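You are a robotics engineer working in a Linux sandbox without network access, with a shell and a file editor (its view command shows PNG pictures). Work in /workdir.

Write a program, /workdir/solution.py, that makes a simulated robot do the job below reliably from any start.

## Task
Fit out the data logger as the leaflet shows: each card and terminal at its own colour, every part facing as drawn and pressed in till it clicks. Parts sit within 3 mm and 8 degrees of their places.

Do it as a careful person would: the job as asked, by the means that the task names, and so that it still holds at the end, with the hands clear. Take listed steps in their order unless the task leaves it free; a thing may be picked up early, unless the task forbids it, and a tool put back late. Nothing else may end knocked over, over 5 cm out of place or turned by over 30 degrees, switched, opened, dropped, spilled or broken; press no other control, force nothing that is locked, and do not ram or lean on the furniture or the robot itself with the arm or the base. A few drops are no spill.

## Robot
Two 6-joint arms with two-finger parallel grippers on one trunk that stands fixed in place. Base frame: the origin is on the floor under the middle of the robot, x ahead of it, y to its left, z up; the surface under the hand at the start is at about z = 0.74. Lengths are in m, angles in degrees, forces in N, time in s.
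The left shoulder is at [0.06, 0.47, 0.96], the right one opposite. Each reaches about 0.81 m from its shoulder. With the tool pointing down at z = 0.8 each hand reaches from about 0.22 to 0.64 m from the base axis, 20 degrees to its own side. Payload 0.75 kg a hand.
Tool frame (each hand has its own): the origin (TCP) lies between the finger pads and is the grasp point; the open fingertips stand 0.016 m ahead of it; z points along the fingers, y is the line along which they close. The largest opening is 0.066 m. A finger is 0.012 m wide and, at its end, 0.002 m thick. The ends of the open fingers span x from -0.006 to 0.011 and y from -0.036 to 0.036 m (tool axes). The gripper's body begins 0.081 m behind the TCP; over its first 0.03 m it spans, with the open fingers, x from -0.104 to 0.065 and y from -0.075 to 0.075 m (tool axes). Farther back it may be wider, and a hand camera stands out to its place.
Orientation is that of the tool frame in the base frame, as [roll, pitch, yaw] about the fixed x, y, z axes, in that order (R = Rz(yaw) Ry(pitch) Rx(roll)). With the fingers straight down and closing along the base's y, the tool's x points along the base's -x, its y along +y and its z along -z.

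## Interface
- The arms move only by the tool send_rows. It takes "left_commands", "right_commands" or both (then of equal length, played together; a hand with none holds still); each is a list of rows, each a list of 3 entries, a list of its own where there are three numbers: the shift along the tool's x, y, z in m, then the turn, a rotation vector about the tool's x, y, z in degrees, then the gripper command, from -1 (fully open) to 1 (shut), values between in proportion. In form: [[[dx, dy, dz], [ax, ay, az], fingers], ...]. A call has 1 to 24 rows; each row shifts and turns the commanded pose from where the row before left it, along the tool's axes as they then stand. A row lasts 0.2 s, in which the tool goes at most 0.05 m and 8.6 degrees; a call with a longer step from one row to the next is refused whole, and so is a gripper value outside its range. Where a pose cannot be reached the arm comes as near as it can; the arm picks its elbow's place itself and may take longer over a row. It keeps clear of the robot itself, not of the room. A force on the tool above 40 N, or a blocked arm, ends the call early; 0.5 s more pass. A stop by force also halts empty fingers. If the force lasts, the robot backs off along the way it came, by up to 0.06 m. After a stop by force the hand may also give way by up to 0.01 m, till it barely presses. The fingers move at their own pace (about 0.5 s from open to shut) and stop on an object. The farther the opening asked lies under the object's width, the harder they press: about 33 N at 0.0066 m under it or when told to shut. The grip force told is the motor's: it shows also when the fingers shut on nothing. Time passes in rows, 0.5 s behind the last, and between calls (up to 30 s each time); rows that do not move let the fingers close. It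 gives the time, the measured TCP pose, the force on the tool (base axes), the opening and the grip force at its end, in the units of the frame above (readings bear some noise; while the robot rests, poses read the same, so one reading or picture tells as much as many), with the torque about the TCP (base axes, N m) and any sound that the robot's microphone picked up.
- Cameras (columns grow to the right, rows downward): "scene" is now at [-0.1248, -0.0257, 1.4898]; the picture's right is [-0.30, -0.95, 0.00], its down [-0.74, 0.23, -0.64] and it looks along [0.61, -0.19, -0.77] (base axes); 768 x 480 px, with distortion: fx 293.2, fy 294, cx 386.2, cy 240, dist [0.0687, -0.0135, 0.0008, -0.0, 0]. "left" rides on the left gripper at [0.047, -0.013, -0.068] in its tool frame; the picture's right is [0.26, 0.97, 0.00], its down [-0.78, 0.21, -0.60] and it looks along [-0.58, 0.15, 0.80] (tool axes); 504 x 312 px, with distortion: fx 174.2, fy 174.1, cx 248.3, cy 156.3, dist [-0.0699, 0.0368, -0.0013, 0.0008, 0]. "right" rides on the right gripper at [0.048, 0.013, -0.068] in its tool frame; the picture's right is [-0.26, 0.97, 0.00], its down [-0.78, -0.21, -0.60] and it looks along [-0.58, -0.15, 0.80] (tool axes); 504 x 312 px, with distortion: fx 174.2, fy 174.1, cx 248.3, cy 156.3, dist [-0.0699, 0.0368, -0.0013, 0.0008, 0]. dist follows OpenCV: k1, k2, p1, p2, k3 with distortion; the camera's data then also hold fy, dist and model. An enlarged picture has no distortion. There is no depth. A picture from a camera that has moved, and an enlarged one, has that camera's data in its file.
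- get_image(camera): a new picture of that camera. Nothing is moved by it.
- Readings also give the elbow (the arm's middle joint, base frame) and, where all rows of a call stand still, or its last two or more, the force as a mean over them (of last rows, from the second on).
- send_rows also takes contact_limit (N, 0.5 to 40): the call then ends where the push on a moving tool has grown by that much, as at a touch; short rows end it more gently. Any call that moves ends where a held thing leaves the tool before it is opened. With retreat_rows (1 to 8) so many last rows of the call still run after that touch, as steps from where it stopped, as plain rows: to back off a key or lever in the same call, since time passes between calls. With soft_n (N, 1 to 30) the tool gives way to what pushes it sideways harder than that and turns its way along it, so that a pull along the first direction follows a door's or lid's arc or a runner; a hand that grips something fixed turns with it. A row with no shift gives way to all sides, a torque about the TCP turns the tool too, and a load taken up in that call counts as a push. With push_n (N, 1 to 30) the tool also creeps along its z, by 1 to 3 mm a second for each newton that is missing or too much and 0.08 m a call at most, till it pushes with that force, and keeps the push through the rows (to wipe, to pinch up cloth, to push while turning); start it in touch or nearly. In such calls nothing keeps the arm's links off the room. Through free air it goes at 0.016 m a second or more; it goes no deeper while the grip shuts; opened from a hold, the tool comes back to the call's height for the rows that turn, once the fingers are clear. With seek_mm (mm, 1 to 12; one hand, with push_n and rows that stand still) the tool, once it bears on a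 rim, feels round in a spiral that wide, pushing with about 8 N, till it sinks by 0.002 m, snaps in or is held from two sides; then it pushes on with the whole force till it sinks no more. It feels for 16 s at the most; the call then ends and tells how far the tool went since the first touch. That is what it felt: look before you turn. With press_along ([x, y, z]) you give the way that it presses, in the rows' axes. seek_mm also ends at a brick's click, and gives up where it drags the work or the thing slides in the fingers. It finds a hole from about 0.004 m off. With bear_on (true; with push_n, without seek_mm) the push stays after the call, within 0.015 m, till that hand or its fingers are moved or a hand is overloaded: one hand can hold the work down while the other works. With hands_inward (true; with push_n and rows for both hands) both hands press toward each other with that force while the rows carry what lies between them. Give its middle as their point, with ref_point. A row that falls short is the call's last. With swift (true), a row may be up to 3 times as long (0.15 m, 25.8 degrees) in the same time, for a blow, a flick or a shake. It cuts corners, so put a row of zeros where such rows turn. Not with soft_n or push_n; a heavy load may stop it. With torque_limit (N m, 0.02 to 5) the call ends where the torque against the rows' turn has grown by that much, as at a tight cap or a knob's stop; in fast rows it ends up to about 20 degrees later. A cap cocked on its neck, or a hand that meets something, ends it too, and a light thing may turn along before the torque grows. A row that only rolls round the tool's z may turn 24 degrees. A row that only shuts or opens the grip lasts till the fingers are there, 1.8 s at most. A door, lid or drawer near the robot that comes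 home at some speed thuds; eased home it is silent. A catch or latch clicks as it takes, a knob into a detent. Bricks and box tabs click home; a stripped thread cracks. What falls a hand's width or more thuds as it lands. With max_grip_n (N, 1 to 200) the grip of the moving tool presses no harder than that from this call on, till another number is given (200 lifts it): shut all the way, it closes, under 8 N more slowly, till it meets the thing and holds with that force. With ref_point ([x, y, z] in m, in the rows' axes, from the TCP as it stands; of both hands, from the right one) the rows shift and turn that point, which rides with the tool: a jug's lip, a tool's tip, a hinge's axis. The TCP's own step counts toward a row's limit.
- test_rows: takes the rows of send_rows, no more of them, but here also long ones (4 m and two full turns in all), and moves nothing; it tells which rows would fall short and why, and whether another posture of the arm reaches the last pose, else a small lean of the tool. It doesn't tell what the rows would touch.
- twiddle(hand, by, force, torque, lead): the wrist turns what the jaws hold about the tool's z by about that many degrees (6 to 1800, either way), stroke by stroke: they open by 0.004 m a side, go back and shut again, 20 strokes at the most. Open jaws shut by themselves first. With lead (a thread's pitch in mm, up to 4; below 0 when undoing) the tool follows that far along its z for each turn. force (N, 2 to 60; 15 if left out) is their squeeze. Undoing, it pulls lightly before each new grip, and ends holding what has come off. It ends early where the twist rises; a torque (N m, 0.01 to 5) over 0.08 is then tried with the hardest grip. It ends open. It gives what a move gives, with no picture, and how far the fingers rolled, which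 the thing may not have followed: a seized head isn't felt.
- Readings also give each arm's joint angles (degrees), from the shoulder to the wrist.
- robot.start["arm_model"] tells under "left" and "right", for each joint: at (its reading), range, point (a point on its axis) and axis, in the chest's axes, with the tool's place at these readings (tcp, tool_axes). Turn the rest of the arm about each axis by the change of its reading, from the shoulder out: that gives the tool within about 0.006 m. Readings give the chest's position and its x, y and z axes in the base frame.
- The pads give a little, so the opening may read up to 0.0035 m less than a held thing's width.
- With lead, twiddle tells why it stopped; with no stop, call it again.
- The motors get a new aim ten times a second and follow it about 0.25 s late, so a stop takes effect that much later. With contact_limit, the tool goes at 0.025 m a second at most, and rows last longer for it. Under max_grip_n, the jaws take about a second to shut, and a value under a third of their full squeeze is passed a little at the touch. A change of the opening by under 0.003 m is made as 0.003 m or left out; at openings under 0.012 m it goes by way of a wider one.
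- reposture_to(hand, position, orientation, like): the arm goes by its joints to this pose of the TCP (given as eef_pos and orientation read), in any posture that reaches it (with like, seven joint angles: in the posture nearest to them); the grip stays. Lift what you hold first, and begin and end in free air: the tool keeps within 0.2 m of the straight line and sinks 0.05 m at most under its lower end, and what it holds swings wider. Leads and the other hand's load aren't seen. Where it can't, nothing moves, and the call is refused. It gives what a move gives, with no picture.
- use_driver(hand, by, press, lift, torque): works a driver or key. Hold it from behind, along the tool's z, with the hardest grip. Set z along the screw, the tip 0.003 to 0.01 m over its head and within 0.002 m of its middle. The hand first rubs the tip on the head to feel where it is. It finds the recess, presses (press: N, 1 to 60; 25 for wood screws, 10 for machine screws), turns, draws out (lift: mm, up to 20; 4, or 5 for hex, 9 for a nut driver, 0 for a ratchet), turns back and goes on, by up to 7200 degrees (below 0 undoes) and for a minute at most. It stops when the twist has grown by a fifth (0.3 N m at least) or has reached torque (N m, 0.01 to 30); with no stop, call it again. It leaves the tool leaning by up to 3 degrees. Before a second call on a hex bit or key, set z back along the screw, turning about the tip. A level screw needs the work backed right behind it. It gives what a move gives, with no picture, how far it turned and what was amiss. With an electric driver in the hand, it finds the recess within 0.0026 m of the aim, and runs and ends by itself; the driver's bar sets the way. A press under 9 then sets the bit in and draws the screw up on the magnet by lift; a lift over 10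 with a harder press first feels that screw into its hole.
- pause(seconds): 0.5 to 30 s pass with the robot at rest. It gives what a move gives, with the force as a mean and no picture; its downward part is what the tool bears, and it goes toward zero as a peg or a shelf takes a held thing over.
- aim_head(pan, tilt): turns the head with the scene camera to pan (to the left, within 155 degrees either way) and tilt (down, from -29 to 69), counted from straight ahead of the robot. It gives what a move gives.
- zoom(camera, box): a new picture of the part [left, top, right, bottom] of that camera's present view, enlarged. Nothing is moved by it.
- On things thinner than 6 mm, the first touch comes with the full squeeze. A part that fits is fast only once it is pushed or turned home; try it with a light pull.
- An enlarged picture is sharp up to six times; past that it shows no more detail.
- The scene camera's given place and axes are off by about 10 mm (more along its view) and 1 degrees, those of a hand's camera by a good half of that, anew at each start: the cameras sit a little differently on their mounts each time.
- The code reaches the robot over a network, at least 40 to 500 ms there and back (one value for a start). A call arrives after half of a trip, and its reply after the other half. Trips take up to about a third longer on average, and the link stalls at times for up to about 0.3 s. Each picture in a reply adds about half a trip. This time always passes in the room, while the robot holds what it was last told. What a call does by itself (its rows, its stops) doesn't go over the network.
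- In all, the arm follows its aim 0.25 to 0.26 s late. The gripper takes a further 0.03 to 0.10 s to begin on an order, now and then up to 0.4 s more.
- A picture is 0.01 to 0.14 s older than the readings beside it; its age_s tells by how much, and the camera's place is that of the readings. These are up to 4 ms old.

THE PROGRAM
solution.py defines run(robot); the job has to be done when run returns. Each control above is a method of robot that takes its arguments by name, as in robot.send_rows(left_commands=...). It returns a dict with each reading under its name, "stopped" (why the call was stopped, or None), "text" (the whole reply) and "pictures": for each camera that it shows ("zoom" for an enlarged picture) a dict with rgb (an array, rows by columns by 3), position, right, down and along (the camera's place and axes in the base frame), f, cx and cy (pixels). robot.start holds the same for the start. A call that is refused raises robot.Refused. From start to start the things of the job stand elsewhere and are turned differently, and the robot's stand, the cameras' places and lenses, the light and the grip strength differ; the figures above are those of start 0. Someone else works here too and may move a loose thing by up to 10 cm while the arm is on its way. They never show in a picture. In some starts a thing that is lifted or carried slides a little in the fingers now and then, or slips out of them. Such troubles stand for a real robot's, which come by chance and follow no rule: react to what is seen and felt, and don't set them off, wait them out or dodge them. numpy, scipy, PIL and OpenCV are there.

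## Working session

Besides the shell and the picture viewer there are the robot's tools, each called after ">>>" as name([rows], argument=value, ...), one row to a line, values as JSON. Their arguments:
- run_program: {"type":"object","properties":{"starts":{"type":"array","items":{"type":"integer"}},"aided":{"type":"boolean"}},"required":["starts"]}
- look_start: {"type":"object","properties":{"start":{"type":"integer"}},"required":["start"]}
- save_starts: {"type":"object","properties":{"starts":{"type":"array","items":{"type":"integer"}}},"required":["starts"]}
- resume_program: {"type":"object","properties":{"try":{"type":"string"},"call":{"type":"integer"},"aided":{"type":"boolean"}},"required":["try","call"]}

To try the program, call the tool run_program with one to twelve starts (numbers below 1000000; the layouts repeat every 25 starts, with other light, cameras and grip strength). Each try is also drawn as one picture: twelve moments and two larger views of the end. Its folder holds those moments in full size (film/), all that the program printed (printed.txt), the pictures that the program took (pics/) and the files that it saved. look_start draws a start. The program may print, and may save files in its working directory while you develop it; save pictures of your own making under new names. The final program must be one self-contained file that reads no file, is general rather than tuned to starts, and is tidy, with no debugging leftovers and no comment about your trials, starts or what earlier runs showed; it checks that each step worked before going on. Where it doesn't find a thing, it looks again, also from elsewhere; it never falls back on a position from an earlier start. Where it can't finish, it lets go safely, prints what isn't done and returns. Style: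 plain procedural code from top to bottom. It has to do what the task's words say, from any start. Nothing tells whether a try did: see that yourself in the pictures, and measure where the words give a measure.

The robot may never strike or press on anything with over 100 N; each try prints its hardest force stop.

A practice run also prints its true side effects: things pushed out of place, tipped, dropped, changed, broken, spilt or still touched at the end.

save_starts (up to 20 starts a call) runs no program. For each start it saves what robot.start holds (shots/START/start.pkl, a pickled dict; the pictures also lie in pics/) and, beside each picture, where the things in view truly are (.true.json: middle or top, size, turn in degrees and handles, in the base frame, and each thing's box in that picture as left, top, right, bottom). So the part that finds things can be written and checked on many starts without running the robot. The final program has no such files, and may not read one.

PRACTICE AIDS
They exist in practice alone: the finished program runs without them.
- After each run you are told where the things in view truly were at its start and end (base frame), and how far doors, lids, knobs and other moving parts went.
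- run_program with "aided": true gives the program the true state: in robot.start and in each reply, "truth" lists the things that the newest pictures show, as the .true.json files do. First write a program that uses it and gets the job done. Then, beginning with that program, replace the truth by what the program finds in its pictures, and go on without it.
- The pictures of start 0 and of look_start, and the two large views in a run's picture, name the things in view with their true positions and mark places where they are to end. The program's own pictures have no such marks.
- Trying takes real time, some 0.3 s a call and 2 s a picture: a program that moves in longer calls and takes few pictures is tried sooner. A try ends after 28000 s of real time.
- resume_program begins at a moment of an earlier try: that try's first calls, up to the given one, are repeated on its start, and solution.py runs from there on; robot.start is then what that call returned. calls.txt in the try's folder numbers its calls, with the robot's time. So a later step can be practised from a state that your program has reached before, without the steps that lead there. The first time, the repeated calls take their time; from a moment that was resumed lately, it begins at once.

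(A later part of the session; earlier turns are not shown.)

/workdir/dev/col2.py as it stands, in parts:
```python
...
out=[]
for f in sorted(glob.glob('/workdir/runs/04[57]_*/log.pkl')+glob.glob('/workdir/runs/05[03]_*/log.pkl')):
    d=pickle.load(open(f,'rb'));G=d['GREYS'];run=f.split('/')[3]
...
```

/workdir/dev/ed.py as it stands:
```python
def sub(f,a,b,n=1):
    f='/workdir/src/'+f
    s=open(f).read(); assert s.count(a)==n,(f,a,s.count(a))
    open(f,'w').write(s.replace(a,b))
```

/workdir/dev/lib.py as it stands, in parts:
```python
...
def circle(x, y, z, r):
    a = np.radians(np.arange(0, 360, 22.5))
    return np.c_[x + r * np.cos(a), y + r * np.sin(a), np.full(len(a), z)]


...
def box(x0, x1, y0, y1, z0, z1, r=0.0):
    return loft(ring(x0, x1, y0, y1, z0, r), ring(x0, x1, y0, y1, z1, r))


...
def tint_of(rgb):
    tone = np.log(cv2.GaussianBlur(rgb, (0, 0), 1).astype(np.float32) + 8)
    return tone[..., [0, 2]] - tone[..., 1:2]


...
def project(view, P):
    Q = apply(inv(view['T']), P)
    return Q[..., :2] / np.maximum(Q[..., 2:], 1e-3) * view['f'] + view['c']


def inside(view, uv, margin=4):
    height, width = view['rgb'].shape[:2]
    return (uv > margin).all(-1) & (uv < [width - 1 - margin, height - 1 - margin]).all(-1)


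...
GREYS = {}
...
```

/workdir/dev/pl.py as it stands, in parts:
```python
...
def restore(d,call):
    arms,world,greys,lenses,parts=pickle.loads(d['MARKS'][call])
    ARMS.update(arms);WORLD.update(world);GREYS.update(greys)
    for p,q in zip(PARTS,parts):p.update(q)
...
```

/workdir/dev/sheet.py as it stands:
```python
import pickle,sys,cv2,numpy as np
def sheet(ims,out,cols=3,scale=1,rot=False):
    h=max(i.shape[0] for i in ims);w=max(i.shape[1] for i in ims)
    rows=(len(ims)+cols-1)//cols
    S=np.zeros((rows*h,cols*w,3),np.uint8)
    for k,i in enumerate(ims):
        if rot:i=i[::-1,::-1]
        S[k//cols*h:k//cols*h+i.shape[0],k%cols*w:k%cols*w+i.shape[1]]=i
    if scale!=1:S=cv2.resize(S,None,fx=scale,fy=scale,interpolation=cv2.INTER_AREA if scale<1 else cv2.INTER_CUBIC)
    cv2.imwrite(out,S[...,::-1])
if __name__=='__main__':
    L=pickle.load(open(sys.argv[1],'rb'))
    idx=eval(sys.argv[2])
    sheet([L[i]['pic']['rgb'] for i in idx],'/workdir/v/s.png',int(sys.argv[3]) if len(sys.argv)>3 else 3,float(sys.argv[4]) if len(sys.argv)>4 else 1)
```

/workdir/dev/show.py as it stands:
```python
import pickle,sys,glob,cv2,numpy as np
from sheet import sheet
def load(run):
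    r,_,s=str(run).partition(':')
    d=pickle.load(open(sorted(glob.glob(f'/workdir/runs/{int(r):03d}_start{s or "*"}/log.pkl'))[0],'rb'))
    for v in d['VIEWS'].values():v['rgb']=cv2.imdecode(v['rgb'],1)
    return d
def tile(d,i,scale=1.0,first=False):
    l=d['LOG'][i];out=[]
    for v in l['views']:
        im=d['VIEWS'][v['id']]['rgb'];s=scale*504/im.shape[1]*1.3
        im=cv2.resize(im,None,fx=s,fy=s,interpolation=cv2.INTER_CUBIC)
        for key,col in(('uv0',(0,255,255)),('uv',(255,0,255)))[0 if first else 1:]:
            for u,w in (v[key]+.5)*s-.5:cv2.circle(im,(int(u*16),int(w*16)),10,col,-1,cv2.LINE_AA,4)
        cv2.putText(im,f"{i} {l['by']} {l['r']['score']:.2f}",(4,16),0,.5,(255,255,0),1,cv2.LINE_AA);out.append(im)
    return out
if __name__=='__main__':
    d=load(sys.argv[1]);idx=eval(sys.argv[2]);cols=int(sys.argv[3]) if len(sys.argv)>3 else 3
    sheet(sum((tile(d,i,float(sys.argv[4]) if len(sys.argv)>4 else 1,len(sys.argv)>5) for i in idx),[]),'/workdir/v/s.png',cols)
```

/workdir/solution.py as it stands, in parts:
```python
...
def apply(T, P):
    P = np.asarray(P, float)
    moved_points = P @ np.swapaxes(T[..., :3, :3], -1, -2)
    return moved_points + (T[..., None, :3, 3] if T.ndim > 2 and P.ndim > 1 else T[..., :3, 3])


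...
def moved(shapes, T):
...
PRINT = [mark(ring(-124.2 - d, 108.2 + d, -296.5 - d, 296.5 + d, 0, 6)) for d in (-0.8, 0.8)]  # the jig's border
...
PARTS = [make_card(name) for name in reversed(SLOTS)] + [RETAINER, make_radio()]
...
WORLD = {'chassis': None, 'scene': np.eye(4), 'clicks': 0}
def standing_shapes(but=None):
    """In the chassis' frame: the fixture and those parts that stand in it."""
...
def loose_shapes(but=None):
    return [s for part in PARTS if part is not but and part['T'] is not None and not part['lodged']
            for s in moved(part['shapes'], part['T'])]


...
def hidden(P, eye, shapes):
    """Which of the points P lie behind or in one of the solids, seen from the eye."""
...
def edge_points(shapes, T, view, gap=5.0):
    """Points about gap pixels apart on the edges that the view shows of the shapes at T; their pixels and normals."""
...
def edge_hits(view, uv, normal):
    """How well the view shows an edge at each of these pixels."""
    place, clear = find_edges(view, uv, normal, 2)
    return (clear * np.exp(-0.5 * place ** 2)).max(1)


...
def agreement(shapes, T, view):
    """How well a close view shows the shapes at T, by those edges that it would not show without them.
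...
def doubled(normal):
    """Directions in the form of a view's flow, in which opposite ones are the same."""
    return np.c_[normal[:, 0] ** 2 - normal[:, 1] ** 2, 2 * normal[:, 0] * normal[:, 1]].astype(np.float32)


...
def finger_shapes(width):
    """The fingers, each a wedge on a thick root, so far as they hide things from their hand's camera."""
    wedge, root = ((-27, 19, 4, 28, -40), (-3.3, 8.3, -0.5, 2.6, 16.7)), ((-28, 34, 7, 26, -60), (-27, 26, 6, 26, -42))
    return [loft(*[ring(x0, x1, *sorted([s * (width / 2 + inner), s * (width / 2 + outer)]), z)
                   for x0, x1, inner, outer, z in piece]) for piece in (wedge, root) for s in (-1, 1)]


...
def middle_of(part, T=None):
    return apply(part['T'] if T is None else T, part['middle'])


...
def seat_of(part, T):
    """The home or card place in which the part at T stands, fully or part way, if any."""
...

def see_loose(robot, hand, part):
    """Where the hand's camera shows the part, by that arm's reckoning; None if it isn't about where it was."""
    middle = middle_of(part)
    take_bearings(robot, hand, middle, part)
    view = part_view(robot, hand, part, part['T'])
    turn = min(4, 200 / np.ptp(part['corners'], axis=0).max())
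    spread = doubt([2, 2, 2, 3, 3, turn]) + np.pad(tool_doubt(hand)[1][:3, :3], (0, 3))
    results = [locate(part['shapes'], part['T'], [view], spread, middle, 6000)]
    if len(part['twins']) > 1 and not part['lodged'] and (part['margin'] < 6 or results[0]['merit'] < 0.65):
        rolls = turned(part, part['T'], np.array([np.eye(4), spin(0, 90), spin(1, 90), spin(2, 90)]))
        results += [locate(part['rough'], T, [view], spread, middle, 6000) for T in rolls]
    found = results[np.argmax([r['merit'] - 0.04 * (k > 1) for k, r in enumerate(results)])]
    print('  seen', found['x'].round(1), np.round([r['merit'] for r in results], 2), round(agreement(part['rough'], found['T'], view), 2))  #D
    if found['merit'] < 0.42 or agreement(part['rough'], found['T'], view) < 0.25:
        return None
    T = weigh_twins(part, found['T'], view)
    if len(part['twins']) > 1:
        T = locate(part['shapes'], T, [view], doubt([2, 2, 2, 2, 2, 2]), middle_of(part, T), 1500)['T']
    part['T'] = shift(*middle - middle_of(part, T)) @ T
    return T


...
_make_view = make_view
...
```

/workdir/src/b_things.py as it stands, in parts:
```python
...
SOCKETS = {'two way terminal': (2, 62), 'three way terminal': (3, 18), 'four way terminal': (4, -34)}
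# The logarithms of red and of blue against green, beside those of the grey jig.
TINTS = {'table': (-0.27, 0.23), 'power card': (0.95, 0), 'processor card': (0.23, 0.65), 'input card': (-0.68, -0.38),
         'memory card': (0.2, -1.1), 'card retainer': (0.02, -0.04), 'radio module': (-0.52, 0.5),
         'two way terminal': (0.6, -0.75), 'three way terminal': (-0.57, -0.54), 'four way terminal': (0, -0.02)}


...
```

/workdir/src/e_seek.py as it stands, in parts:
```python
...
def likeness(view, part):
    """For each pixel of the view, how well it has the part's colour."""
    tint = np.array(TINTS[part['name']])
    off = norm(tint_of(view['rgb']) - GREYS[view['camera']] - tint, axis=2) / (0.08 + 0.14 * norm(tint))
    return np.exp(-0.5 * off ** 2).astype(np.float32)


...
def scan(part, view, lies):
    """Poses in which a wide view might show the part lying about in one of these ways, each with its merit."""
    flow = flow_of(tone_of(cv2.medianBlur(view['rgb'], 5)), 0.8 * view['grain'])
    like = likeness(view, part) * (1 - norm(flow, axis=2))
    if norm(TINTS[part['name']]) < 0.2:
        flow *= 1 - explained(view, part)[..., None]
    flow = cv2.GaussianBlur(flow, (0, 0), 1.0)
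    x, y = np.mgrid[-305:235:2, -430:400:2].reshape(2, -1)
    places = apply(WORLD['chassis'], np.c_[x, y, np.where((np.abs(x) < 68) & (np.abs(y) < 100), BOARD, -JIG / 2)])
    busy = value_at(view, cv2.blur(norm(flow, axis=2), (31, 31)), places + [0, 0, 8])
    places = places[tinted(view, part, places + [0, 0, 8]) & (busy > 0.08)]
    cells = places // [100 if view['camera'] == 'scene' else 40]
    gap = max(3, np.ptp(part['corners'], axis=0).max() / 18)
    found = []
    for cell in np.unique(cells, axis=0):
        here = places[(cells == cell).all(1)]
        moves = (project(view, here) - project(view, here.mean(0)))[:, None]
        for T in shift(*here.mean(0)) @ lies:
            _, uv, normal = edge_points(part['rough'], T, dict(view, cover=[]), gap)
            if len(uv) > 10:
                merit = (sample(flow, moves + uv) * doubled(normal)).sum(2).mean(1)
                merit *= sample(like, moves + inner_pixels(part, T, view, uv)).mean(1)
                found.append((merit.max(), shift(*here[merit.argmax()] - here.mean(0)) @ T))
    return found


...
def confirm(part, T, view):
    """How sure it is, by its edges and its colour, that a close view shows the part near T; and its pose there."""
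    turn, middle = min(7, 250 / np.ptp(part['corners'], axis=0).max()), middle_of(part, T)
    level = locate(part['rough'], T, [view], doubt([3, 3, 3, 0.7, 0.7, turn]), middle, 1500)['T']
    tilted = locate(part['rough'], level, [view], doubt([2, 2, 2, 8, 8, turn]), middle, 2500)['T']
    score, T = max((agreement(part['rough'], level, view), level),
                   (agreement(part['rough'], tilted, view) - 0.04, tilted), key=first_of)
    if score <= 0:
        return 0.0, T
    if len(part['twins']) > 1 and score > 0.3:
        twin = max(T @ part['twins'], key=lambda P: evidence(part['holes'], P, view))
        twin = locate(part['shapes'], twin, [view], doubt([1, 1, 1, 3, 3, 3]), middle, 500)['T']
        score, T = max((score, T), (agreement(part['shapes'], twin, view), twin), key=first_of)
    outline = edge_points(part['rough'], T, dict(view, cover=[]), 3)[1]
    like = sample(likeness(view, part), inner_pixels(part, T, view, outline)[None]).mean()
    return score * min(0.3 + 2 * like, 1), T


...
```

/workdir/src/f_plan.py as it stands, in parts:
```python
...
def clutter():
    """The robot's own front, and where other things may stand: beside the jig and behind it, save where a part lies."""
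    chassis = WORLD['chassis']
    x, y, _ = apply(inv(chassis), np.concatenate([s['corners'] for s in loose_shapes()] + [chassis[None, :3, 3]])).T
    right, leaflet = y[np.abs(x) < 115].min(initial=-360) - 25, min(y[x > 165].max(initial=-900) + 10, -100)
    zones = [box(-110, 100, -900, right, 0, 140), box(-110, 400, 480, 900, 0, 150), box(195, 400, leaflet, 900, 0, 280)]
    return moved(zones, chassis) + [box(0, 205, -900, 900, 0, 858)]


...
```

View /workdir/v/s.png

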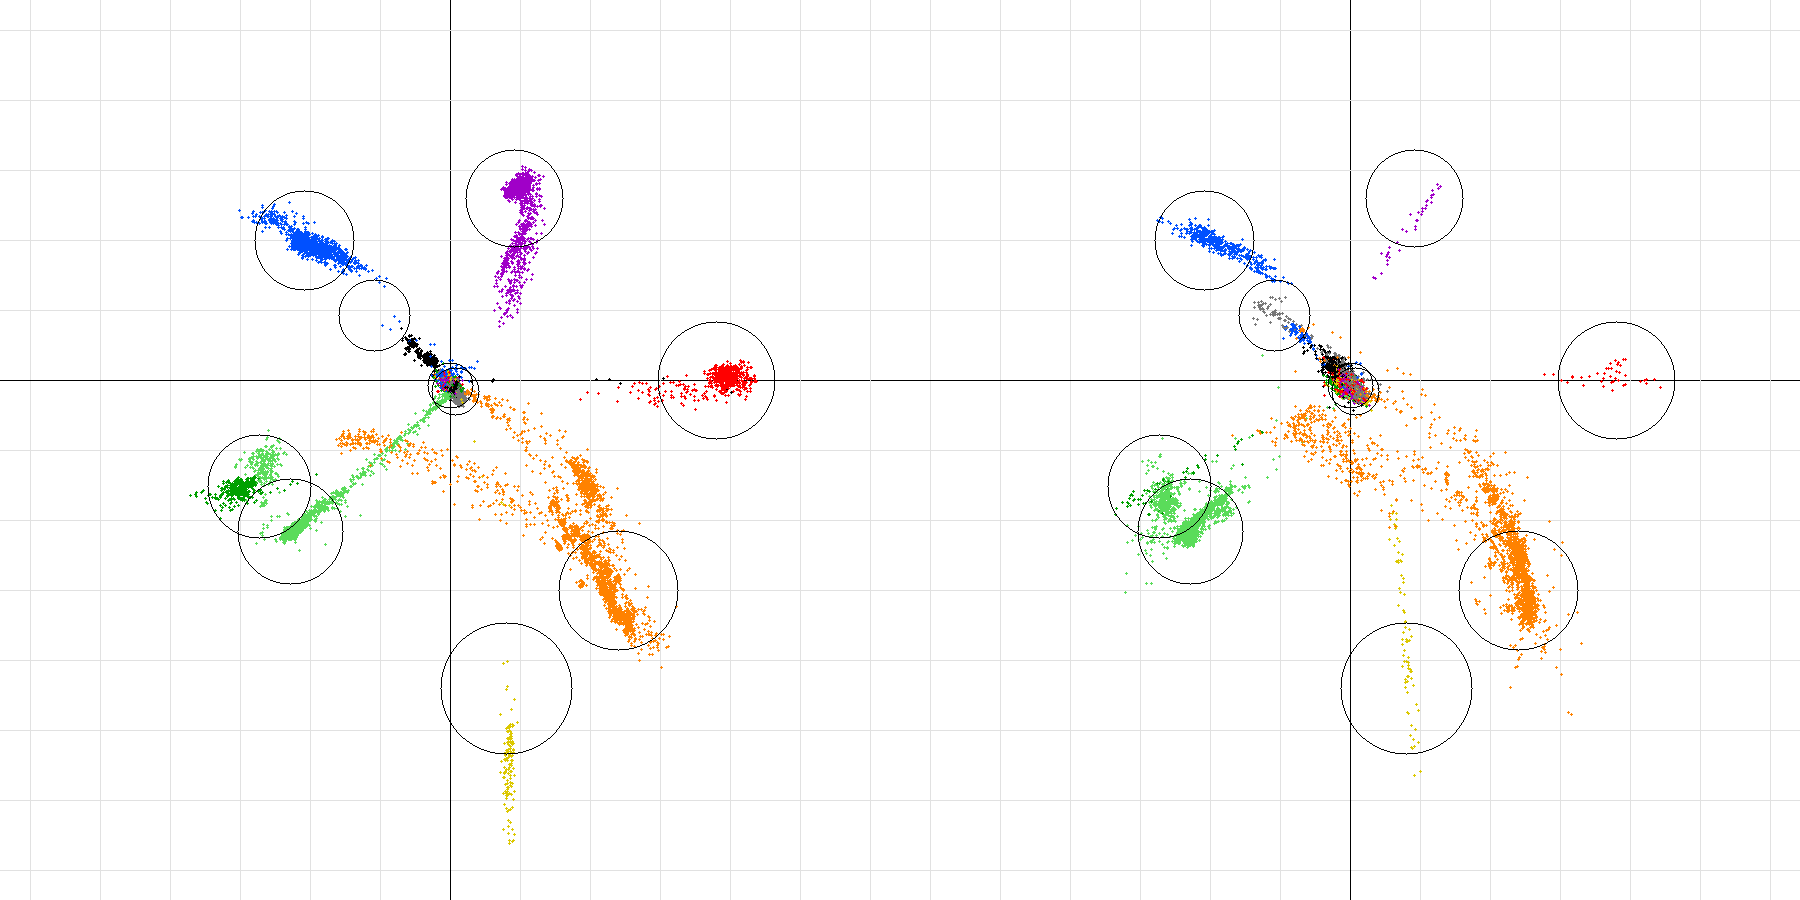

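```bash
cd /workdir/dev; cat > gh.py <<'E'
from pl import *
import solution as S, glob, re
NAMES={p['name']:p for p in PARTS}
rows=[]
for f in sorted(glob.glob('/workdir/runs/04[57]_*/log.pkl')+glob.glob('/workdir/runs/05[03]_*/log.pkl')):
    d=pickle.load(open(f,'rb'));run=f.split('/')[3];marks=sorted(d['MARKS'])
    best={}
    for i,l in enumerate(d['LOG']):
        if l['by'] in('confirm','see_loose') and l['part'] and l['r']['score']>0.42:
            k=(l['views'][0]['id'],l['part'])
            if k not in best or l['r']['score']>d['LOG'][best[k]]['r']['score']:best[k]=i
    for (k,name),i in best.items():
        l=d['LOG'][i];v=dict(d['VIEWS'][k]);part=NAMES[name]
        m=[c for c in marks if c<=v['call']]
        if not m:continue
        restore(d,m[-1]);T=l['r']['T']
        v['rgb']=cv2.imdecode(v['rgb'],1)
        view=S._make_view(v['camera'],v,l['views'][0]['T'])
        if v['camera']!='scene':view['cover']=moved(finger_shapes(v['width']),view['T']@inv(v['mount']))
        others = moved(standing_shapes(part) + PRINT, WORLD['chassis']) + loose_shapes(part)
        P, uv, normal = edge_points(others, np.eye(4), view, 1.5)
        view=dict(view, cover=view['cover'] + others[1:], known=cKDTree(np.c_[uv, 2 * doubled(normal)]))
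        a=agreement(part['rough'],T,view)
        mask=hidden(P,view['T'][:3,3],moved(part['rough'],T))
        own=edge_points(part['shapes'],T,view,2)
        n0=mask.sum()
        if len(own[1])>5:mask&=cKDTree(np.c_[own[1],2*doubled(own[2])]).query(np.c_[uv,2*doubled(normal)])[0]>2.2
        if mask.sum()>20 and a>0.3:
            h=edge_hits(view,uv[mask],normal[mask])
            rows.append((run,i,name,v['camera'],l['by'],a,int(mask.sum()),len(own[1]),h.mean(),seat_of(part,T) is not None,apply(inv(WORLD['chassis']),middle_of(part,T)).round()))
pickle.dump(rows,open('gh.pkl','wb'))
E
time python3 gh.py; python3 - <<'E'
import pickle,numpy as np
rows=pickle.load(open('/workdir/dev/gh.pkl','rb'))
ghost=[r for r in rows if r[0] in('053_start73','053_start75') and r[2].startswith('two') and abs(r[-1][0]+50)<20 and abs(r[-1][1]-62)<20]
rest=[r for r in rows if not any(r is g for g in ghost)]
print(len(ghost),np.round(sorted(r[8] for r in ghost),2))
for cam in ('scene','hand'):
  for seated in (True,False):
    x=[r[8] for r in rest if r[9]==seated and (r[3]=='scene')==(cam=='scene')];print(cam,seated,len(x),np.percentile(x,[10,50,90,97,100]).round(2))
for r in sorted(rest,key=lambda r:-r[8])[:45]:print(r[:5],round(r[5],2),r[6:8],round(r[8],2),r[9:])
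E
```

```text
75 [0.12 0.12 0.14 0.16 0.18 0.22 0.23 0.23 0.24 0.24 0.25 0.25 0.26 0.26
 0.27 0.28 0.28 0.3  0.3  0.3  0.31 0.32 0.32 0.32 0.33 0.33 0.33 0.33
 0.34 0.34 0.34 0.34 0.34 0.35 0.35 0.35 0.36 0.36 0.36 0.36 0.37 0.37
 0.37 0.37 0.38 0.38 0.39 0.4  0.4  0.4  0.41 0.42 0.42 0.43 0.43 0.43
 0.44 0.44 0.44 0.44 0.45 0.45 0.45 0.46 0.47 0.47 0.47 0.48 0.48 0.5
 0.5  0.51 0.52 0.52 0.53]
scene True 259 [0.09 0.25 0.35 0.39 0.44]
scene False 128 [0.04 0.11 0.28 0.45 0.73]
hand True 227 [0.11 0.17 0.25 0.27 0.32]
hand False 111 [0.03 0.08 0.21 0.34 0.37]
('053_start170', 206, 'card retainer', 'scene', 'confirm') 0.64 (24, 395) 0.73 (False, array([ 129., -240.,  -11.]))
('053_start170', 198, 'card retainer', 'scene', 'confirm') 0.64 (38, 397) 0.64 (False, array([ 127., -240.,   -9.]))
('053_start170', 202, 'card retainer', 'scene', 'confirm') 0.63 (44, 395) 0.62 (False, array([ 128., -240.,  -10.]))
('053_start170', 212, 'card retainer', 'scene', 'confirm') 0.52 (269, 402) 0.53 (False, array([ 113., -234.,    4.]))
('053_start72', 163, 'memory card', 'scene', 'confirm') 0.61 (83, 313) 0.44 (True, array([ -3., 223.,  47.]))
('050_start145', 117, 'memory card', 'scene', 'confirm') 0.55 (110, 328) 0.43 (True, array([ -5., 222.,  47.]))
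('050_start63', 171, 'memory card', 'scene', 'confirm') 0.39 (1439, 430) 0.43 (False, array([32., 38., 52.]))
('050_start145', 230, 'card retainer', 'scene', 'confirm') 0.44 (130, 396) 0.42 (False, array([-35., 200.,   1.]))
('047_start47', 121, 'memory card', 'scene', 'confirm') 0.6 (84, 328) 0.42 (True, array([ -3., 223.,  47.]))
('053_start75', 179, 'power card', 'scene', 'confirm') 0.74 (93, 387) 0.41 (True, array([ -4., 182.,  48.]))
('050_start155', 179, 'power card', 'scene', 'confirm') 0.69 (115, 432) 0.39 (True, array([ -5., 182.,  49.]))
('053_start65', 104, 'memory card', 'scene', 'confirm') 0.64 (103, 386) 0.39 (True, array([ -2., 223.,  46.]))
('050_start145', 237, 'card retainer', 'scene', 'confirm') 0.41 (247, 415) 0.39 (False, array([-41., 198.,   9.]))
('050_start145', 271, 'card retainer', 'scene', 'confirm') 0.4 (250, 414) 0.39 (False, array([-41., 198.,   9.]))
('047_start59', 125, 'input card', 'scene', 'confirm') 0.71 (99, 375) 0.39 (True, array([ -5., 142.,  49.]))
('045_start42', 87, 'memory card', 'scene', 'confirm') 0.65 (91, 358) 0.39 (True, array([ -3., 222.,  48.]))
('053_start74', 187, 'power card', 'scene', 'confirm') 0.72 (84, 339) 0.39 (True, array([ -5., 182.,  49.]))
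('050_start120', 105, 'memory card', 'scene', 'confirm') 0.61 (88, 332) 0.39 (True, array([ -2., 223.,  46.]))
('053_start73', 89, 'input card', 'scene', 'confirm') 0.71 (100, 383) 0.39 (True, array([ -5., 142.,  49.]))
('053_start76', 94, 'memory card', 'scene', 'confirm') 0.61 (82, 310) 0.38 (True, array([ -4., 222.,  48.]))
('050_start61', 111, 'memory card', 'scene', 'confirm') 0.64 (83, 312) 0.38 (True, array([ -2., 223.,  46.]))
('053_start170', 118, 'memory card', 'scene', 'confirm') 0.63 (84, 324) 0.38 (True, array([ -3., 222.,  47.]))
('053_start71', 363, 'two way terminal', 'scene', 'confirm') 0.32 (190, 107) 0.38 (False, array([-57.,  60.,  38.]))
('053_start71', 153, 'memory card', 'scene', 'confirm') 0.56 (92, 324) 0.38 (True, array([ -5., 222.,  48.]))
('050_start95', 110, 'memory card', 'scene', 'confirm') 0.61 (97, 355) 0.37 (True, array([ -3., 222.,  47.]))
('053_start66', 381, 'two way terminal', 'left', 'confirm') 0.35 (292, 156) 0.37 (False, array([-54.,  63.,  35.]))
('050_start62', 109, 'memory card', 'scene', 'confirm') 0.62 (92, 346) 0.37 (True, array([ -4., 222.,  48.]))
('047_start48', 74, 'memory card', 'scene', 'confirm') 0.65 (89, 343) 0.37 (True, array([ -3., 222.,  47.]))
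('045_start36', 118, 'memory card', 'scene', 'confirm') 0.65 (91, 350) 0.37 (True, array([ -3., 222.,  47.]))
('047_start55', 171, 'power card', 'scene', 'confirm') 0.71 (75, 321) 0.37 (True, array([ -4., 182.,  48.]))
('050_start70', 109, 'memory card', 'scene', 'confirm') 0.62 (89, 332) 0.36 (True, array([ -3., 222.,  48.]))
('047_start60', 98, 'memory card', 'scene', 'confirm') 0.59 (98, 369) 0.36 (True, array([ -3., 223.,  47.]))
('053_start76', 165, 'power card', 'scene', 'confirm') 0.7 (102, 309) 0.36 (True, array([ -4., 181.,  48.]))
('050_start145', 235, 'card retainer', 'left', 'see_loose') 0.3 (87, 229) 0.36 (False, array([-38., 198.,   8.]))
('050_start145', 692, 'card retainer', 'right', 'confirm') 0.32 (205, 131) 0.36 (False, array([-126.,  -81.,   -2.]))
('045_start44', 113, 'input card', 'scene', 'confirm') 0.69 (78, 329) 0.36 (True, array([ -5., 142.,  49.]))
('053_start72', 198, 'processor card', 'scene', 'confirm') 0.67 (114, 317) 0.36 (True, array([ -4., 262.,  48.]))
('047_start58', 312, 'two way terminal', 'scene', 'confirm') 0.62 (101, 157) 0.35 (False, array([-61.,  60.,  39.]))
('050_start64', 129, 'memory card', 'scene', 'confirm') 0.67 (90, 362) 0.35 (True, array([ -3., 222.,  47.]))
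('045_start44', 95, 'memory card', 'scene', 'confirm') 0.65 (81, 326) 0.35 (True, array([ -4., 222.,  48.]))
('047_start60', 237, 'radio module', 'right', 'see_loose') 0.72 (36, 478) 0.35 (False, array([-106.,   97.,   13.]))
('045_start34', 123, 'input card', 'scene', 'confirm') 0.67 (94, 371) 0.35 (True, array([ -5., 142.,  49.]))
('045_start42', 155, 'power card', 'scene', 'confirm') 0.75 (120, 357) 0.35 (True, array([ -4., 181.,  49.]))
('045_start46', 156, 'memory card', 'scene', 'confirm') 0.61 (89, 351) 0.34 (True, array([ -3., 222.,  47.]))
('045_start43', 139, 'power card', 'scene', 'confirm') 0.77 (145, 417) 0.34 (True, array([ -5., 181.,  49.]))
real	2m46.069s
user	3m36.756s
sys	0m4.346s
```

```bash
cd /workdir/dev; python3 - <<'E'
from pl import *
from sheet import sheet
d=load('053:75');out=[]
X=np.array([179,-144,746.])
for k,v in d['VIEWS'].items():
    if v['camera']!='scene' and v['call']>600:
        view=dict(T=v['T'],f=v['f'],c=np.array([v['cx'],v['cy']]),rgb=v['rgb'])
        uv=project(view,X)
        if inside(view,uv) and apply(inv(v['T']),X)[2]>0:
            print(k,v['call'],v['camera'],uv.round(),v['T'][:3,3].round(),v['T'][:3,2].round(2))
            im=v['rgb'].copy();cv2.circle(im,tuple(uv.astype(int)),25,(0,0,255),1);out.append(im)
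print(len(out))
if out:sheet(out[:6],'/workdir/v/s.png',3)
E
sed -n 1,120p ../src/d_arms.py
```

```text
235 857 right [403. 287.] [ 505. -212.  898.] [-0.42  0.42 -0.8 ]
244 908 left [117. 206.] [363.  39. 820.] [-0.36 -0.91 -0.21]
274 1087 right [344. 244.] [ 507. -357.  827.] [-0.63  0.74 -0.24]
276 1103 right [410. 195.] [ 512. -355.  816.] [-0.64  0.73 -0.22]
281 1132 right [ 99. 286.] [343.  13. 868.] [-0.17 -0.74 -0.65]
322 1248 right [344.  67.] [ 173. -296. 1034.] [ 0.52  0.3  -0.8 ]
323 1249 right [350.  62.] [ 175. -295. 1038.] [ 0.52  0.3  -0.8 ]
7
# ---------------------------------------------------------------- the arms

SIDE = {'left': 1, 'right': -1}
LOW = np.array([-175, -104, 12, -175, 0, -175])
HIGH = np.array([175, 70, 178, 175, 126, 175])
SAG = np.array([0, -1.1, -0.45, 0, 0, 0])  # how far the command must lead each joint against its weight
STICTION = np.array([0.04, 0.6, 0.2, 0.0, 0.05, 0.0])  # and how much farther to set it going
STIFFNESS = np.array([5.5, 5.1, 4.8, 1.1, 2.3, 0.7])  # N m a degree
ARMS = {hand: dict(grip=-1.0, slack=np.zeros(6), adrift=True, held=None, error=np.zeros(9),
                   doubt=np.diag(np.square([1.5, 1.5, 2, 2.5, 2.5, 2.5, 10, 10, 5]))) for hand in SIDE}


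def frames(hand, q):
    """The frames of the six joints and of the tool, for one set of joint angles or many."""
    q, s = np.asarray(q, float), SIDE[hand]
    waist = shift(60, 470 * s, 960) @ spin(2, -s * q[..., 0])
    shoulder = waist @ spin(1, q[..., 1])
    elbow = shoulder @ shift(60, 0, 300) @ spin(1, q[..., 2])
    forearm = elbow @ shift(z=300) @ spin(2, -s * q[..., 3])
    wrist = forearm @ spin(1, q[..., 4])
    roll = wrist @ spin(2, -s * q[..., 5])
    return waist, shoulder, elbow, forearm, wrist, roll, roll @ shift(z=199.7)


def jacobian(hand, point=(0, 0, 0)):
    """The shift of a point of the tool, and the tool's turn, for each degree of each joint."""
    F, s = frames(hand, ARMS[hand]['q'] + ARMS[hand]['error'][:6]), SIDE[hand]
    axes = np.array([-s * F[k][:3, 2] if k in (0, 3, 5) else F[k][:3, 1] for k in range(6)])
    levers = np.array([apply(F[6], point) - F[k][:3, 3] for k in range(6)])
    return np.r_[np.radians(np.cross(axes, levers)).T, axes.T]


def solve_joints(hand, T):
    """The joint angles that put an ideal arm's tool at T; where that is too far, the arm is stretched."""
    s = SIDE[hand]
    d = T[..., :3, 3] - 199.7 * T[..., :3, 2] - [60, 470 * s, 960]
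    upper, offset = np.hypot(60, 300), np.arctan2(60, 300)
    cosine = ((d ** 2).sum(-1) - upper ** 2 - 300 ** 2) / (600 * upper)
    bend = np.arccos(cosine.clip(-1, 1))
    lift = np.arctan2(np.hypot(d[..., 0], d[..., 1]), d[..., 2])
    lift = lift - np.arctan2(300 * np.sin(bend), upper + 300 * np.cos(bend))
    heading = np.arctan2(d[..., 1], d[..., 0])
    R = spin(1, -np.degrees(lift + bend)) @ spin(2, -np.degrees(heading)) @ T
    return np.degrees(np.stack([-s * heading, lift - offset, bend + offset, -s * np.arctan2(R[..., 1, 2], R[..., 0, 2]),
                                np.arccos(R[..., 2, 2].clip(-1, 1)), -s * np.arctan2(R[..., 2, 1], -R[..., 2, 0])], -1))


def tool_at(hand, q):
    """Where the tool truly is when the joints read q, by what the hand's camera has shown of the arm's errors."""
    error = ARMS[hand]['error']
    return shift(*error[6:]) @ frames(hand, q + error[:6])[6]


def joints_for(hand, T):
    """What the joints read when the tool truly is at T."""
    error = ARMS[hand]['error']
    q = solve_joints(hand, shift(*-error[6:]) @ T) - error[:6]
    return (q + 180) % 360 - 180


def tool_now(hand):
    return tool_at(hand, ARMS[hand]['q'])


def tool_doubt(hand):
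    """How the tool's true pose hangs on the arm's errors, and how uncertain it therefore is."""
    J = np.c_[jacobian(hand), np.eye(6)[:, :3]]
    return J, J @ ARMS[hand]['doubt'] @ J.T + doubt([0.3, 0.3, 0.3, 0.1, 0.1, 0.1])


def leaning(heading, lean, flip=0):
    """The tool pointing down and leaning toward the heading; with a flip of 180 its camera is on the upper side."""
    return spin(2, heading) @ spin(1, 180 - np.asarray(lean, float)) @ spin(2, flip)


def note_reply(reply):
    """Takes in the readings. The farther an arm has gone, the less its known errors hold."""
    drift = np.diag(np.square([0.02, 0.03, 0.04, 0.07, 0.06, 0.07, 0.1, 0.1, 0.1]))
    for hand, arm in ARMS.items():
        turn = Rotation.from_euler('xyz', reply[hand + '_orientation'], degrees=True).as_matrix()
        T = pose(turn, np.array(reply[hand + '_eef_pos']) * 1000)
        q = solve_joints(hand, T)
        way = min(np.abs(q - arm.get('q', q)).max(), 40.0)
        arm.update(read=T, q=q, width=reply[hand + '_gripper_width'] * 1000, force=np.array(reply[hand + '_force']))
        if np.trace(tool_doubt(hand)[1][:3, :3]) < 36:
            arm['doubt'] = arm['doubt'] + drift * way
    WORLD['clicks'] += 'snap' in str(reply.get('heard'))
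    if reply.get('heard'): print('  heard', reply['heard'])  #D
    return reply


def slack_for(hand, q, step, slack=0.0):
    """How far the command must lead the joints at q for that step. The shoulder sticks the more the more it lifts."""
    F = frames(hand, q)
    lifting = max(norm((F[4] - F[0])[:2, 3]) - 270, 0) / 385
    return np.clip(slack + 8 * step, -STICTION - [0, lifting, 0, 0, 0, 0], STICTION)


def jump(robot, hand, q):
    """Goes by the joints to q, which also makes the commanded pose known; or by rows. Tells whether it got there.

    A stretched arm is raised slowly, since the shoulder's friction would read as a large force."""
    arm = ARMS[hand]
    slack = slack_for(hand, q, q - arm['q'])
    if max(q[2], arm['q'][2]) < 54 and q[1] < arm['q'][1] - 3 and not arm['adrift']:
        if not send(robot, hand, [q + SAG + slack], 10):
            return False
    T = frames(hand, np.maximum(q + SAG + slack, LOW + 4))[6]
    angles = Rotation.from_matrix(T[:3, :3]).as_euler('xyz', degrees=True)
    try:
        reply = note_reply(robot.reposture_to(hand=hand, position=(T[:3, 3] / 1000).tolist(),
                                              orientation=angles.tolist(), like=np.insert(q, 2, 0).tolist()))
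    except robot.Refused:
        print('  refused', hand, arm['q'].round(), q.round(), sys.exc_info()[1])  #D
        arm['slack'] = slack
        return not arm['adrift'] and send(robot, hand, [q + SAG + slack], 25)
    arm.update(aim=T, slack=slack, adrift=bool(reply['stopped']) or np.abs(q - arm['q'])[:3].max() > 4)
    if arm['adrift']: print('  jump stop', hand, q.round(), (q - arm['q']).round(1), arm['force'], reply['stopped'])  #D
    return not arm['adrift']
```

View /workdir/v/s.png

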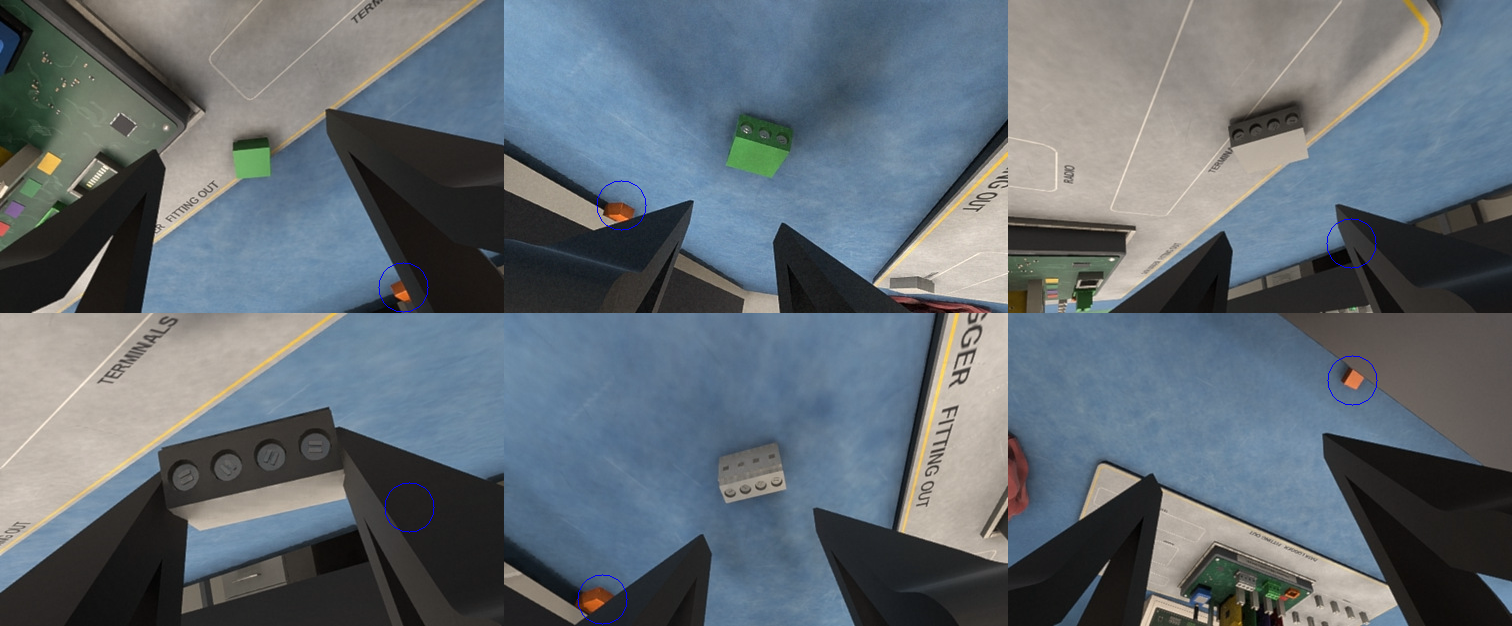

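```bash
cd /workdir/dev; python3 - <<'E'
from pl import *
from sheet import sheet
d=load('053:75');out=[]
sc=[k for k,v in d['VIEWS'].items() if v['camera']=='scene' and 619<=v['call']<=624]
print(sc)
for k in [sc[1],sc[2],322,274,244]:
    v=d['VIEWS'][k];view=dict(T=v['T'],f=v['f'],c=np.array([v['cx'],v['cy']]),rgb=v['rgb'])
    im=cv2.resize(v['rgb'],None,fx=1000/v['rgb'].shape[1],fy=1000/v['rgb'].shape[1]);s=1000/v['rgb'].shape[1]
    for (x,z),col in (((160,858),(255,0,0)),((170,858),(0,255,0)),((160,740),(255,255,0)),((170,740),(0,255,255)),((160,830),(255,0,255))):
        P=np.c_[np.full(200,x),np.linspace(-500,500,200),np.full(200,z)]
        ok=apply(inv(v['T']),P)[:,2]>10
        for u in project(view,P[ok])*s:
            if abs(u).max()<3000:cv2.circle(im,tuple(u.astype(int)),1,col,-1)
    out.append(im)
sheet(out[:1]+out[2:],'/workdir/v/s.png',2)
E
```

```text
[106, 107, 108, 109, 110]
```

View /workdir/v/s.png

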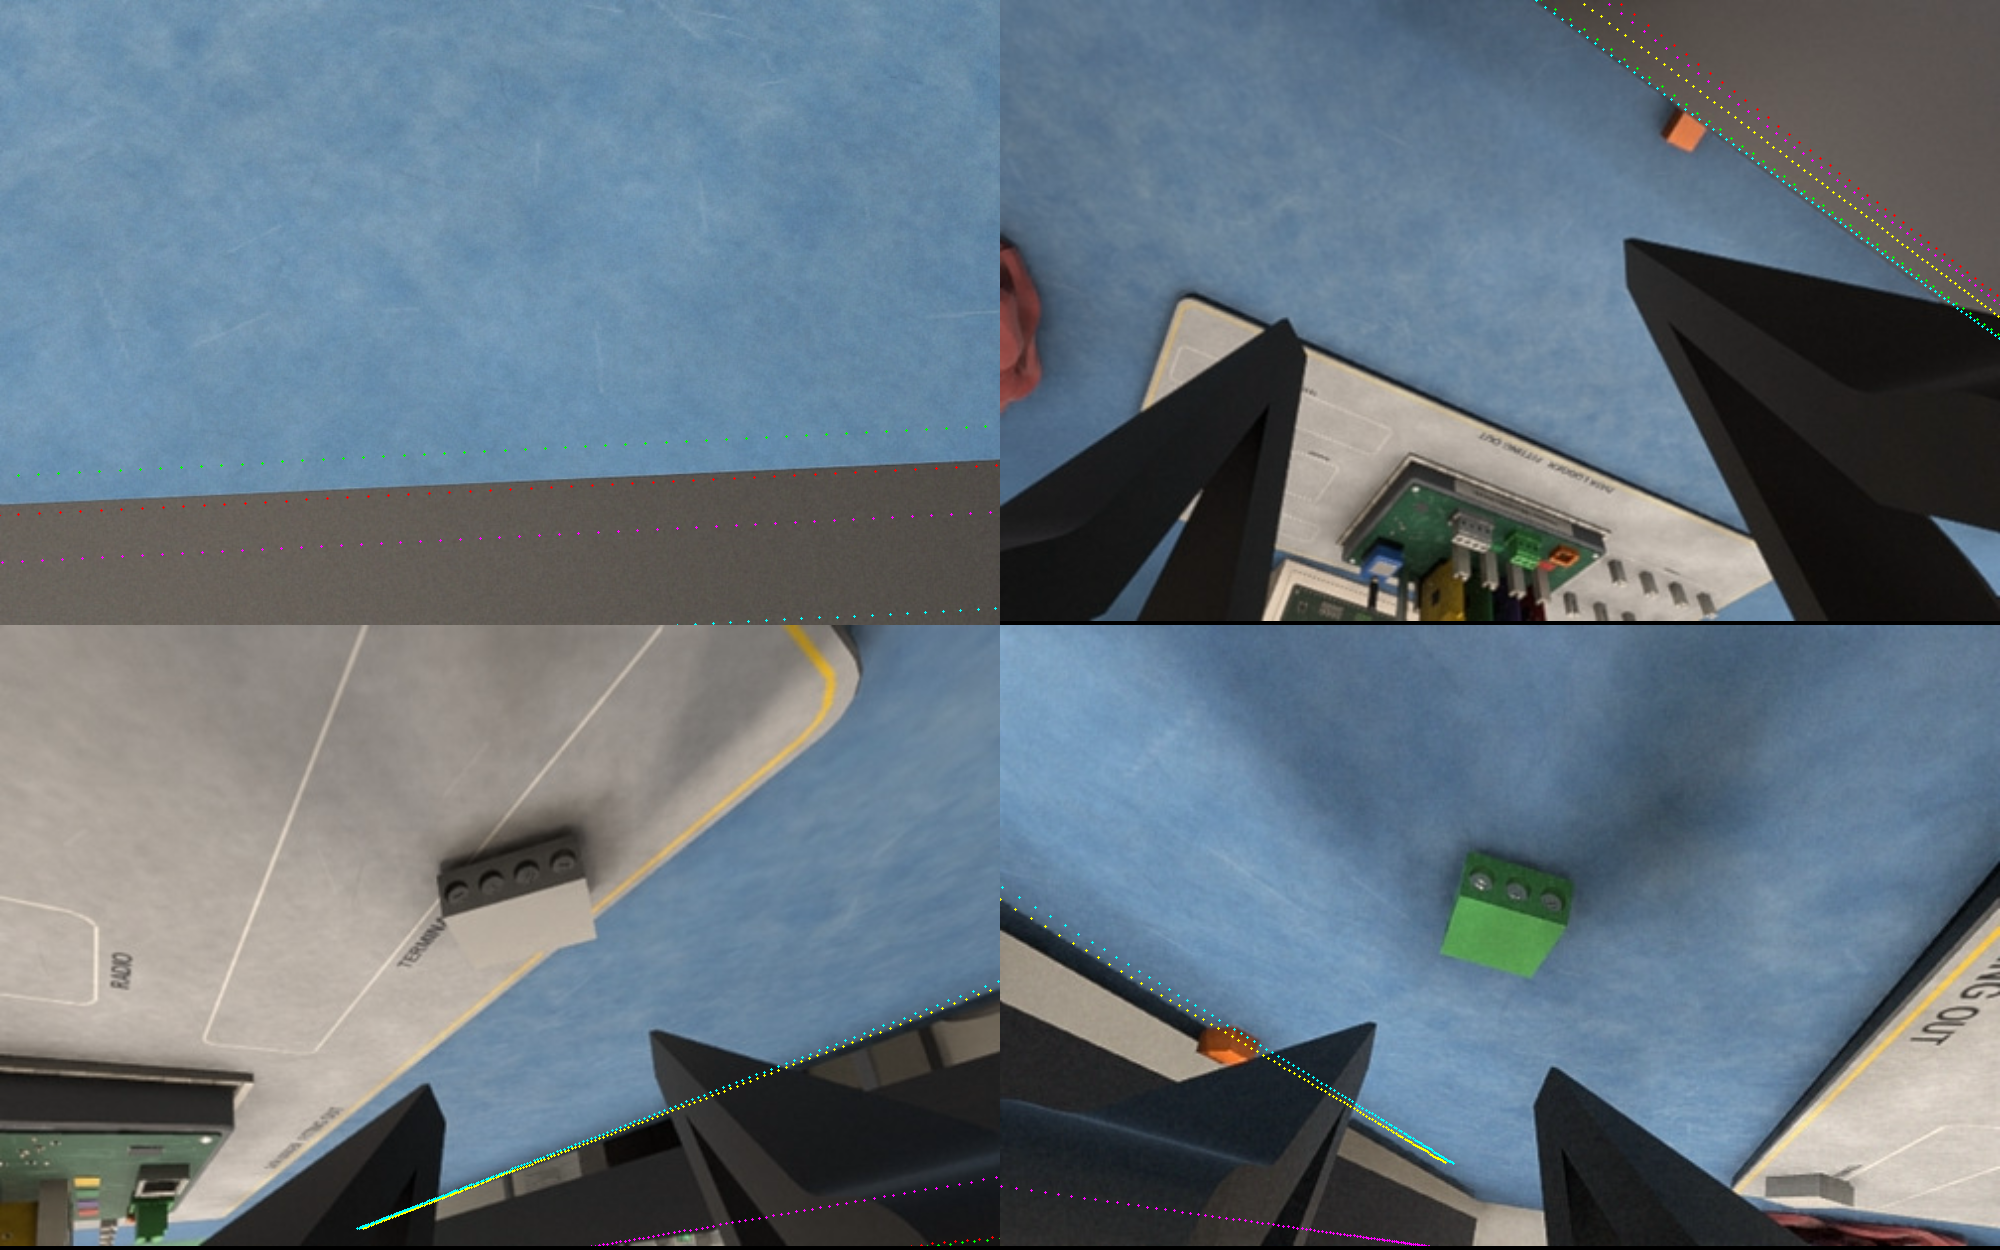

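```bash
cd /workdir/src; PYTHONPATH=../dev python3 - <<'E'
from ed import sub
sub('b_things.py','''# The logarithms of red and of blue against green, beside those of the grey jig.
TINTS = {'table': (-0.27, 0.23), 'power card': (0.95, 0), 'processor card': (0.23, 0.65), 'input card': (-0.68, -0.38),
         'memory card': (0.2, -1.1), 'card retainer': (0.02, -0.04), 'radio module': (-0.52, 0.5),
         'two way terminal': (0.6, -0.75), 'three way terminal': (-0.57, -0.54), 'four way terminal': (0, -0.02)}
''','''# The logarithms of red and of blue against green, beside those of the grey jig. Some shift with glare and shade.
TINTS = {'table': [(-0.27, 0.23)], 'power card': [(0.95, 0)], 'processor card': [(0.23, 0.65)],
         'input card': [(-0.68, -0.38)], 'memory card': [(0.2, -1.05), (0.2, -1.45)], 'card retainer': [(0.02, -0.04)],
         'radio module': [(-0.52, 0.5)], 'two way terminal': [(0.6, -0.75), (0.45, -0.45)],
         'three way terminal': [(-0.57, -0.54)], 'four way terminal': [(0, -0.02)]}
''')
sub('e_seek.py','''    tint = np.array(TINTS[part['name']])
    off = norm(tint_of(view['rgb']) - GREYS[view['camera']] - tint, axis=2) / (0.08 + 0.14 * norm(tint))
''','''    shown = tint_of(view['rgb']) - GREYS[view['camera']]
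    off = np.min([norm(shown - tint, axis=2) / (0.08 + 0.14 * norm(tint)) for tint in TINTS[part['name']]], 0)
''')
sub('e_seek.py','np.mgrid[-305:235:2, -430:400:2]','np.mgrid[-395:235:2, -430:400:2]')
sub('e_seek.py','''    """How sure it is, by its edges and its colour, that a close view shows the part near T; and its pose there."""''',
'''    """How sure it is, by its edges and its colour, that a close view shows the part near T; and its pose there.

    An empty socket looks much like its terminal lying on it."""''')
sub('e_seek.py','''    return score * min(0.3 + 2 * like, 1), T
''','''    near_home = norm(middle_of(part, T) - middle_of(part, WORLD['chassis'] @ part['homes'][0])) < 22
    on_socket = part['name'] in SOCKETS and near_home and seat_of(part, T) is None
    return score * min(0.3 + 2 * like, 1) - 0.15 * on_socket, T
''')
sub('f_plan.py','box(0, 205, -900, 900, 0, 858)','box(0, 174, -900, 900, 0, 850)')
E
cat build.sh; ./build.sh resume 053_start75 619; grep -n "TINTS\[" *.py | grep -v "^[tx]"
```

```text
#!/bin/bash
# build.sh: dev build;  build.sh final: tidy build;  build.sh resume RUNDIR CALL [extra file]
cd /workdir/src
cat [a-f]_*.py > ../dev/lib.py
if [ "$1" = final ]; then cat [a-g]_*.py | grep -v '#D$' > ../solution.py
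elif [ "$1" = resume ]; then cat [a-g]_*.py $4 dbg.py > ../solution.py
python3 -c "
import pickle,base64
print()
print('RESUME =',repr(($3,base64.b64encode(pickle.load(open('/workdir/runs/$2/log.pkl','rb'))['MARKS'][$3]).decode())))" >> ../solution.py
else cat [a-g]_*.py $1 dbg.py > ../solution.py; fi
python3 -c "import ast;ast.parse(open('/workdir/solution.py').read())"
python3 ../dev/undef.py
unused globals ['make_card', 'make_terminal']
e_seek.py:6:    off = np.min([norm(shown - tint, axis=2) / (0.08 + 0.14 * norm(tint)) for tint in TINTS[part['name']]], 0)
e_seek.py:24:    odd = (norm(tint_of(view['rgb']) - GREYS[view['camera']] - TINTS['table'], axis=2) > 0.2).astype(np.uint8)
e_seek.py:51:    if norm(TINTS[part['name']]) < 0.2:
e_seek.py:181:    for stage, enough in enumerate((0.52, 0.52, 0.56 * (norm(TINTS[part['name']]) > 0.2))):
g_job.py:14:    for part in sorted(PARTS, key=lambda part: -norm(TINTS[part['name']])):
```

>>> resume_program(try="053_start75", call=619)

```text
start 75: the program ran to its end; ended at 1204 s after 318 calls; force stops 0; side effects: none; picture: runs/054_start75/film.png
truly, at the start (base frame, m): power card middle [0.543, 0.137, 0.785], turned -90.0 degrees; processor card middle [0.543, 0.217, 0.785], turned -90.0 degrees; input card middle [0.543, 0.097, 0.785], turned -90.0 degrees; memory card middle [0.543, 0.177, 0.785], turned -90.0 degrees; card retainer middle [0.563, -0.31, 0.753], turned -121.0 degrees; radio module middle [0.524, -0.189, 0.76], turned 52.0 degrees; two way terminal middle [0.266, -0.13, 0.746], turned -87.0 degrees; three way terminal middle [0.428, -0.148, 0.754], turned 142.0 degrees; four way terminal middle [0.443, -0.279, 0.754], turned 50.0 degrees; red work t-shirt middle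 [0.527, -0.512, 0.784], its own corners (two of the hem, then the upper outer ends) [[0.433, -0.52, 0.743], [0.537, -0.494, 0.742], [0.446, -0.637, 0.752], [0.459, -0.453, 0.741]], the middle of its top edge [0.636, -0.544, 0.744], 12% lying open; logger chassis middle [0.543, -0.045, 0.793], turned -90.0 degrees; logger assembly jig middle [0.535, -0.045, 0.755], turned -90.0 degrees
truly, at the end (base frame, m): power card middle [0.564, 0.016, 0.807], turned -90.0 degrees; processor card middle [0.564, -0.012, 0.807], turned -90.0 degrees; input card middle [0.564, -0.04, 0.808], turned -90.0 degrees; memory card middle [0.564, -0.067, 0.808], turned -90.0 degrees; card retainer middle [0.588, -0.025, 0.836], turned 90.0 degrees; radio module middle [0.572, -0.121, 0.795], turned -90.0 degrees; two way terminal middle [0.179, -0.144, 0.746], turned -81.0 degrees; three way terminal middle [0.494, -0.027, 0.782], turned -90.0 degrees; four way terminal middle [0.494, -0.079, 0.782], turned -90.0 degrees; red work t-shirt middle [0.527, -0.512, 0.784], its own corners (two of the hem, then the upper outer ends) [[0.433, -0.52, 0.743], [0.537, -0.494, 0.742], [0.446, -0.637, 0.752], [0.459, -0.453, 0.741]], the middle of its top edge [0.636, -0.544, 0.744], 12% lying open
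                                                                                                                                                                                                                                                                                                                                                                                                                                                                                                                                                                                                                                                                                                                                                                                                                                                                                                                                                                                                                                                                                                                                                                                                                                                                                                                                                                                                                                                                                                                                                                                                                                                                                                                                                                                                                                                                                                                                                                                                                                                                                                                                                                                                                                                                                                                                                                                                                                                                                                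                                       .
cpu 94 pictures 87 calls 937 not done ['two way terminal']
```

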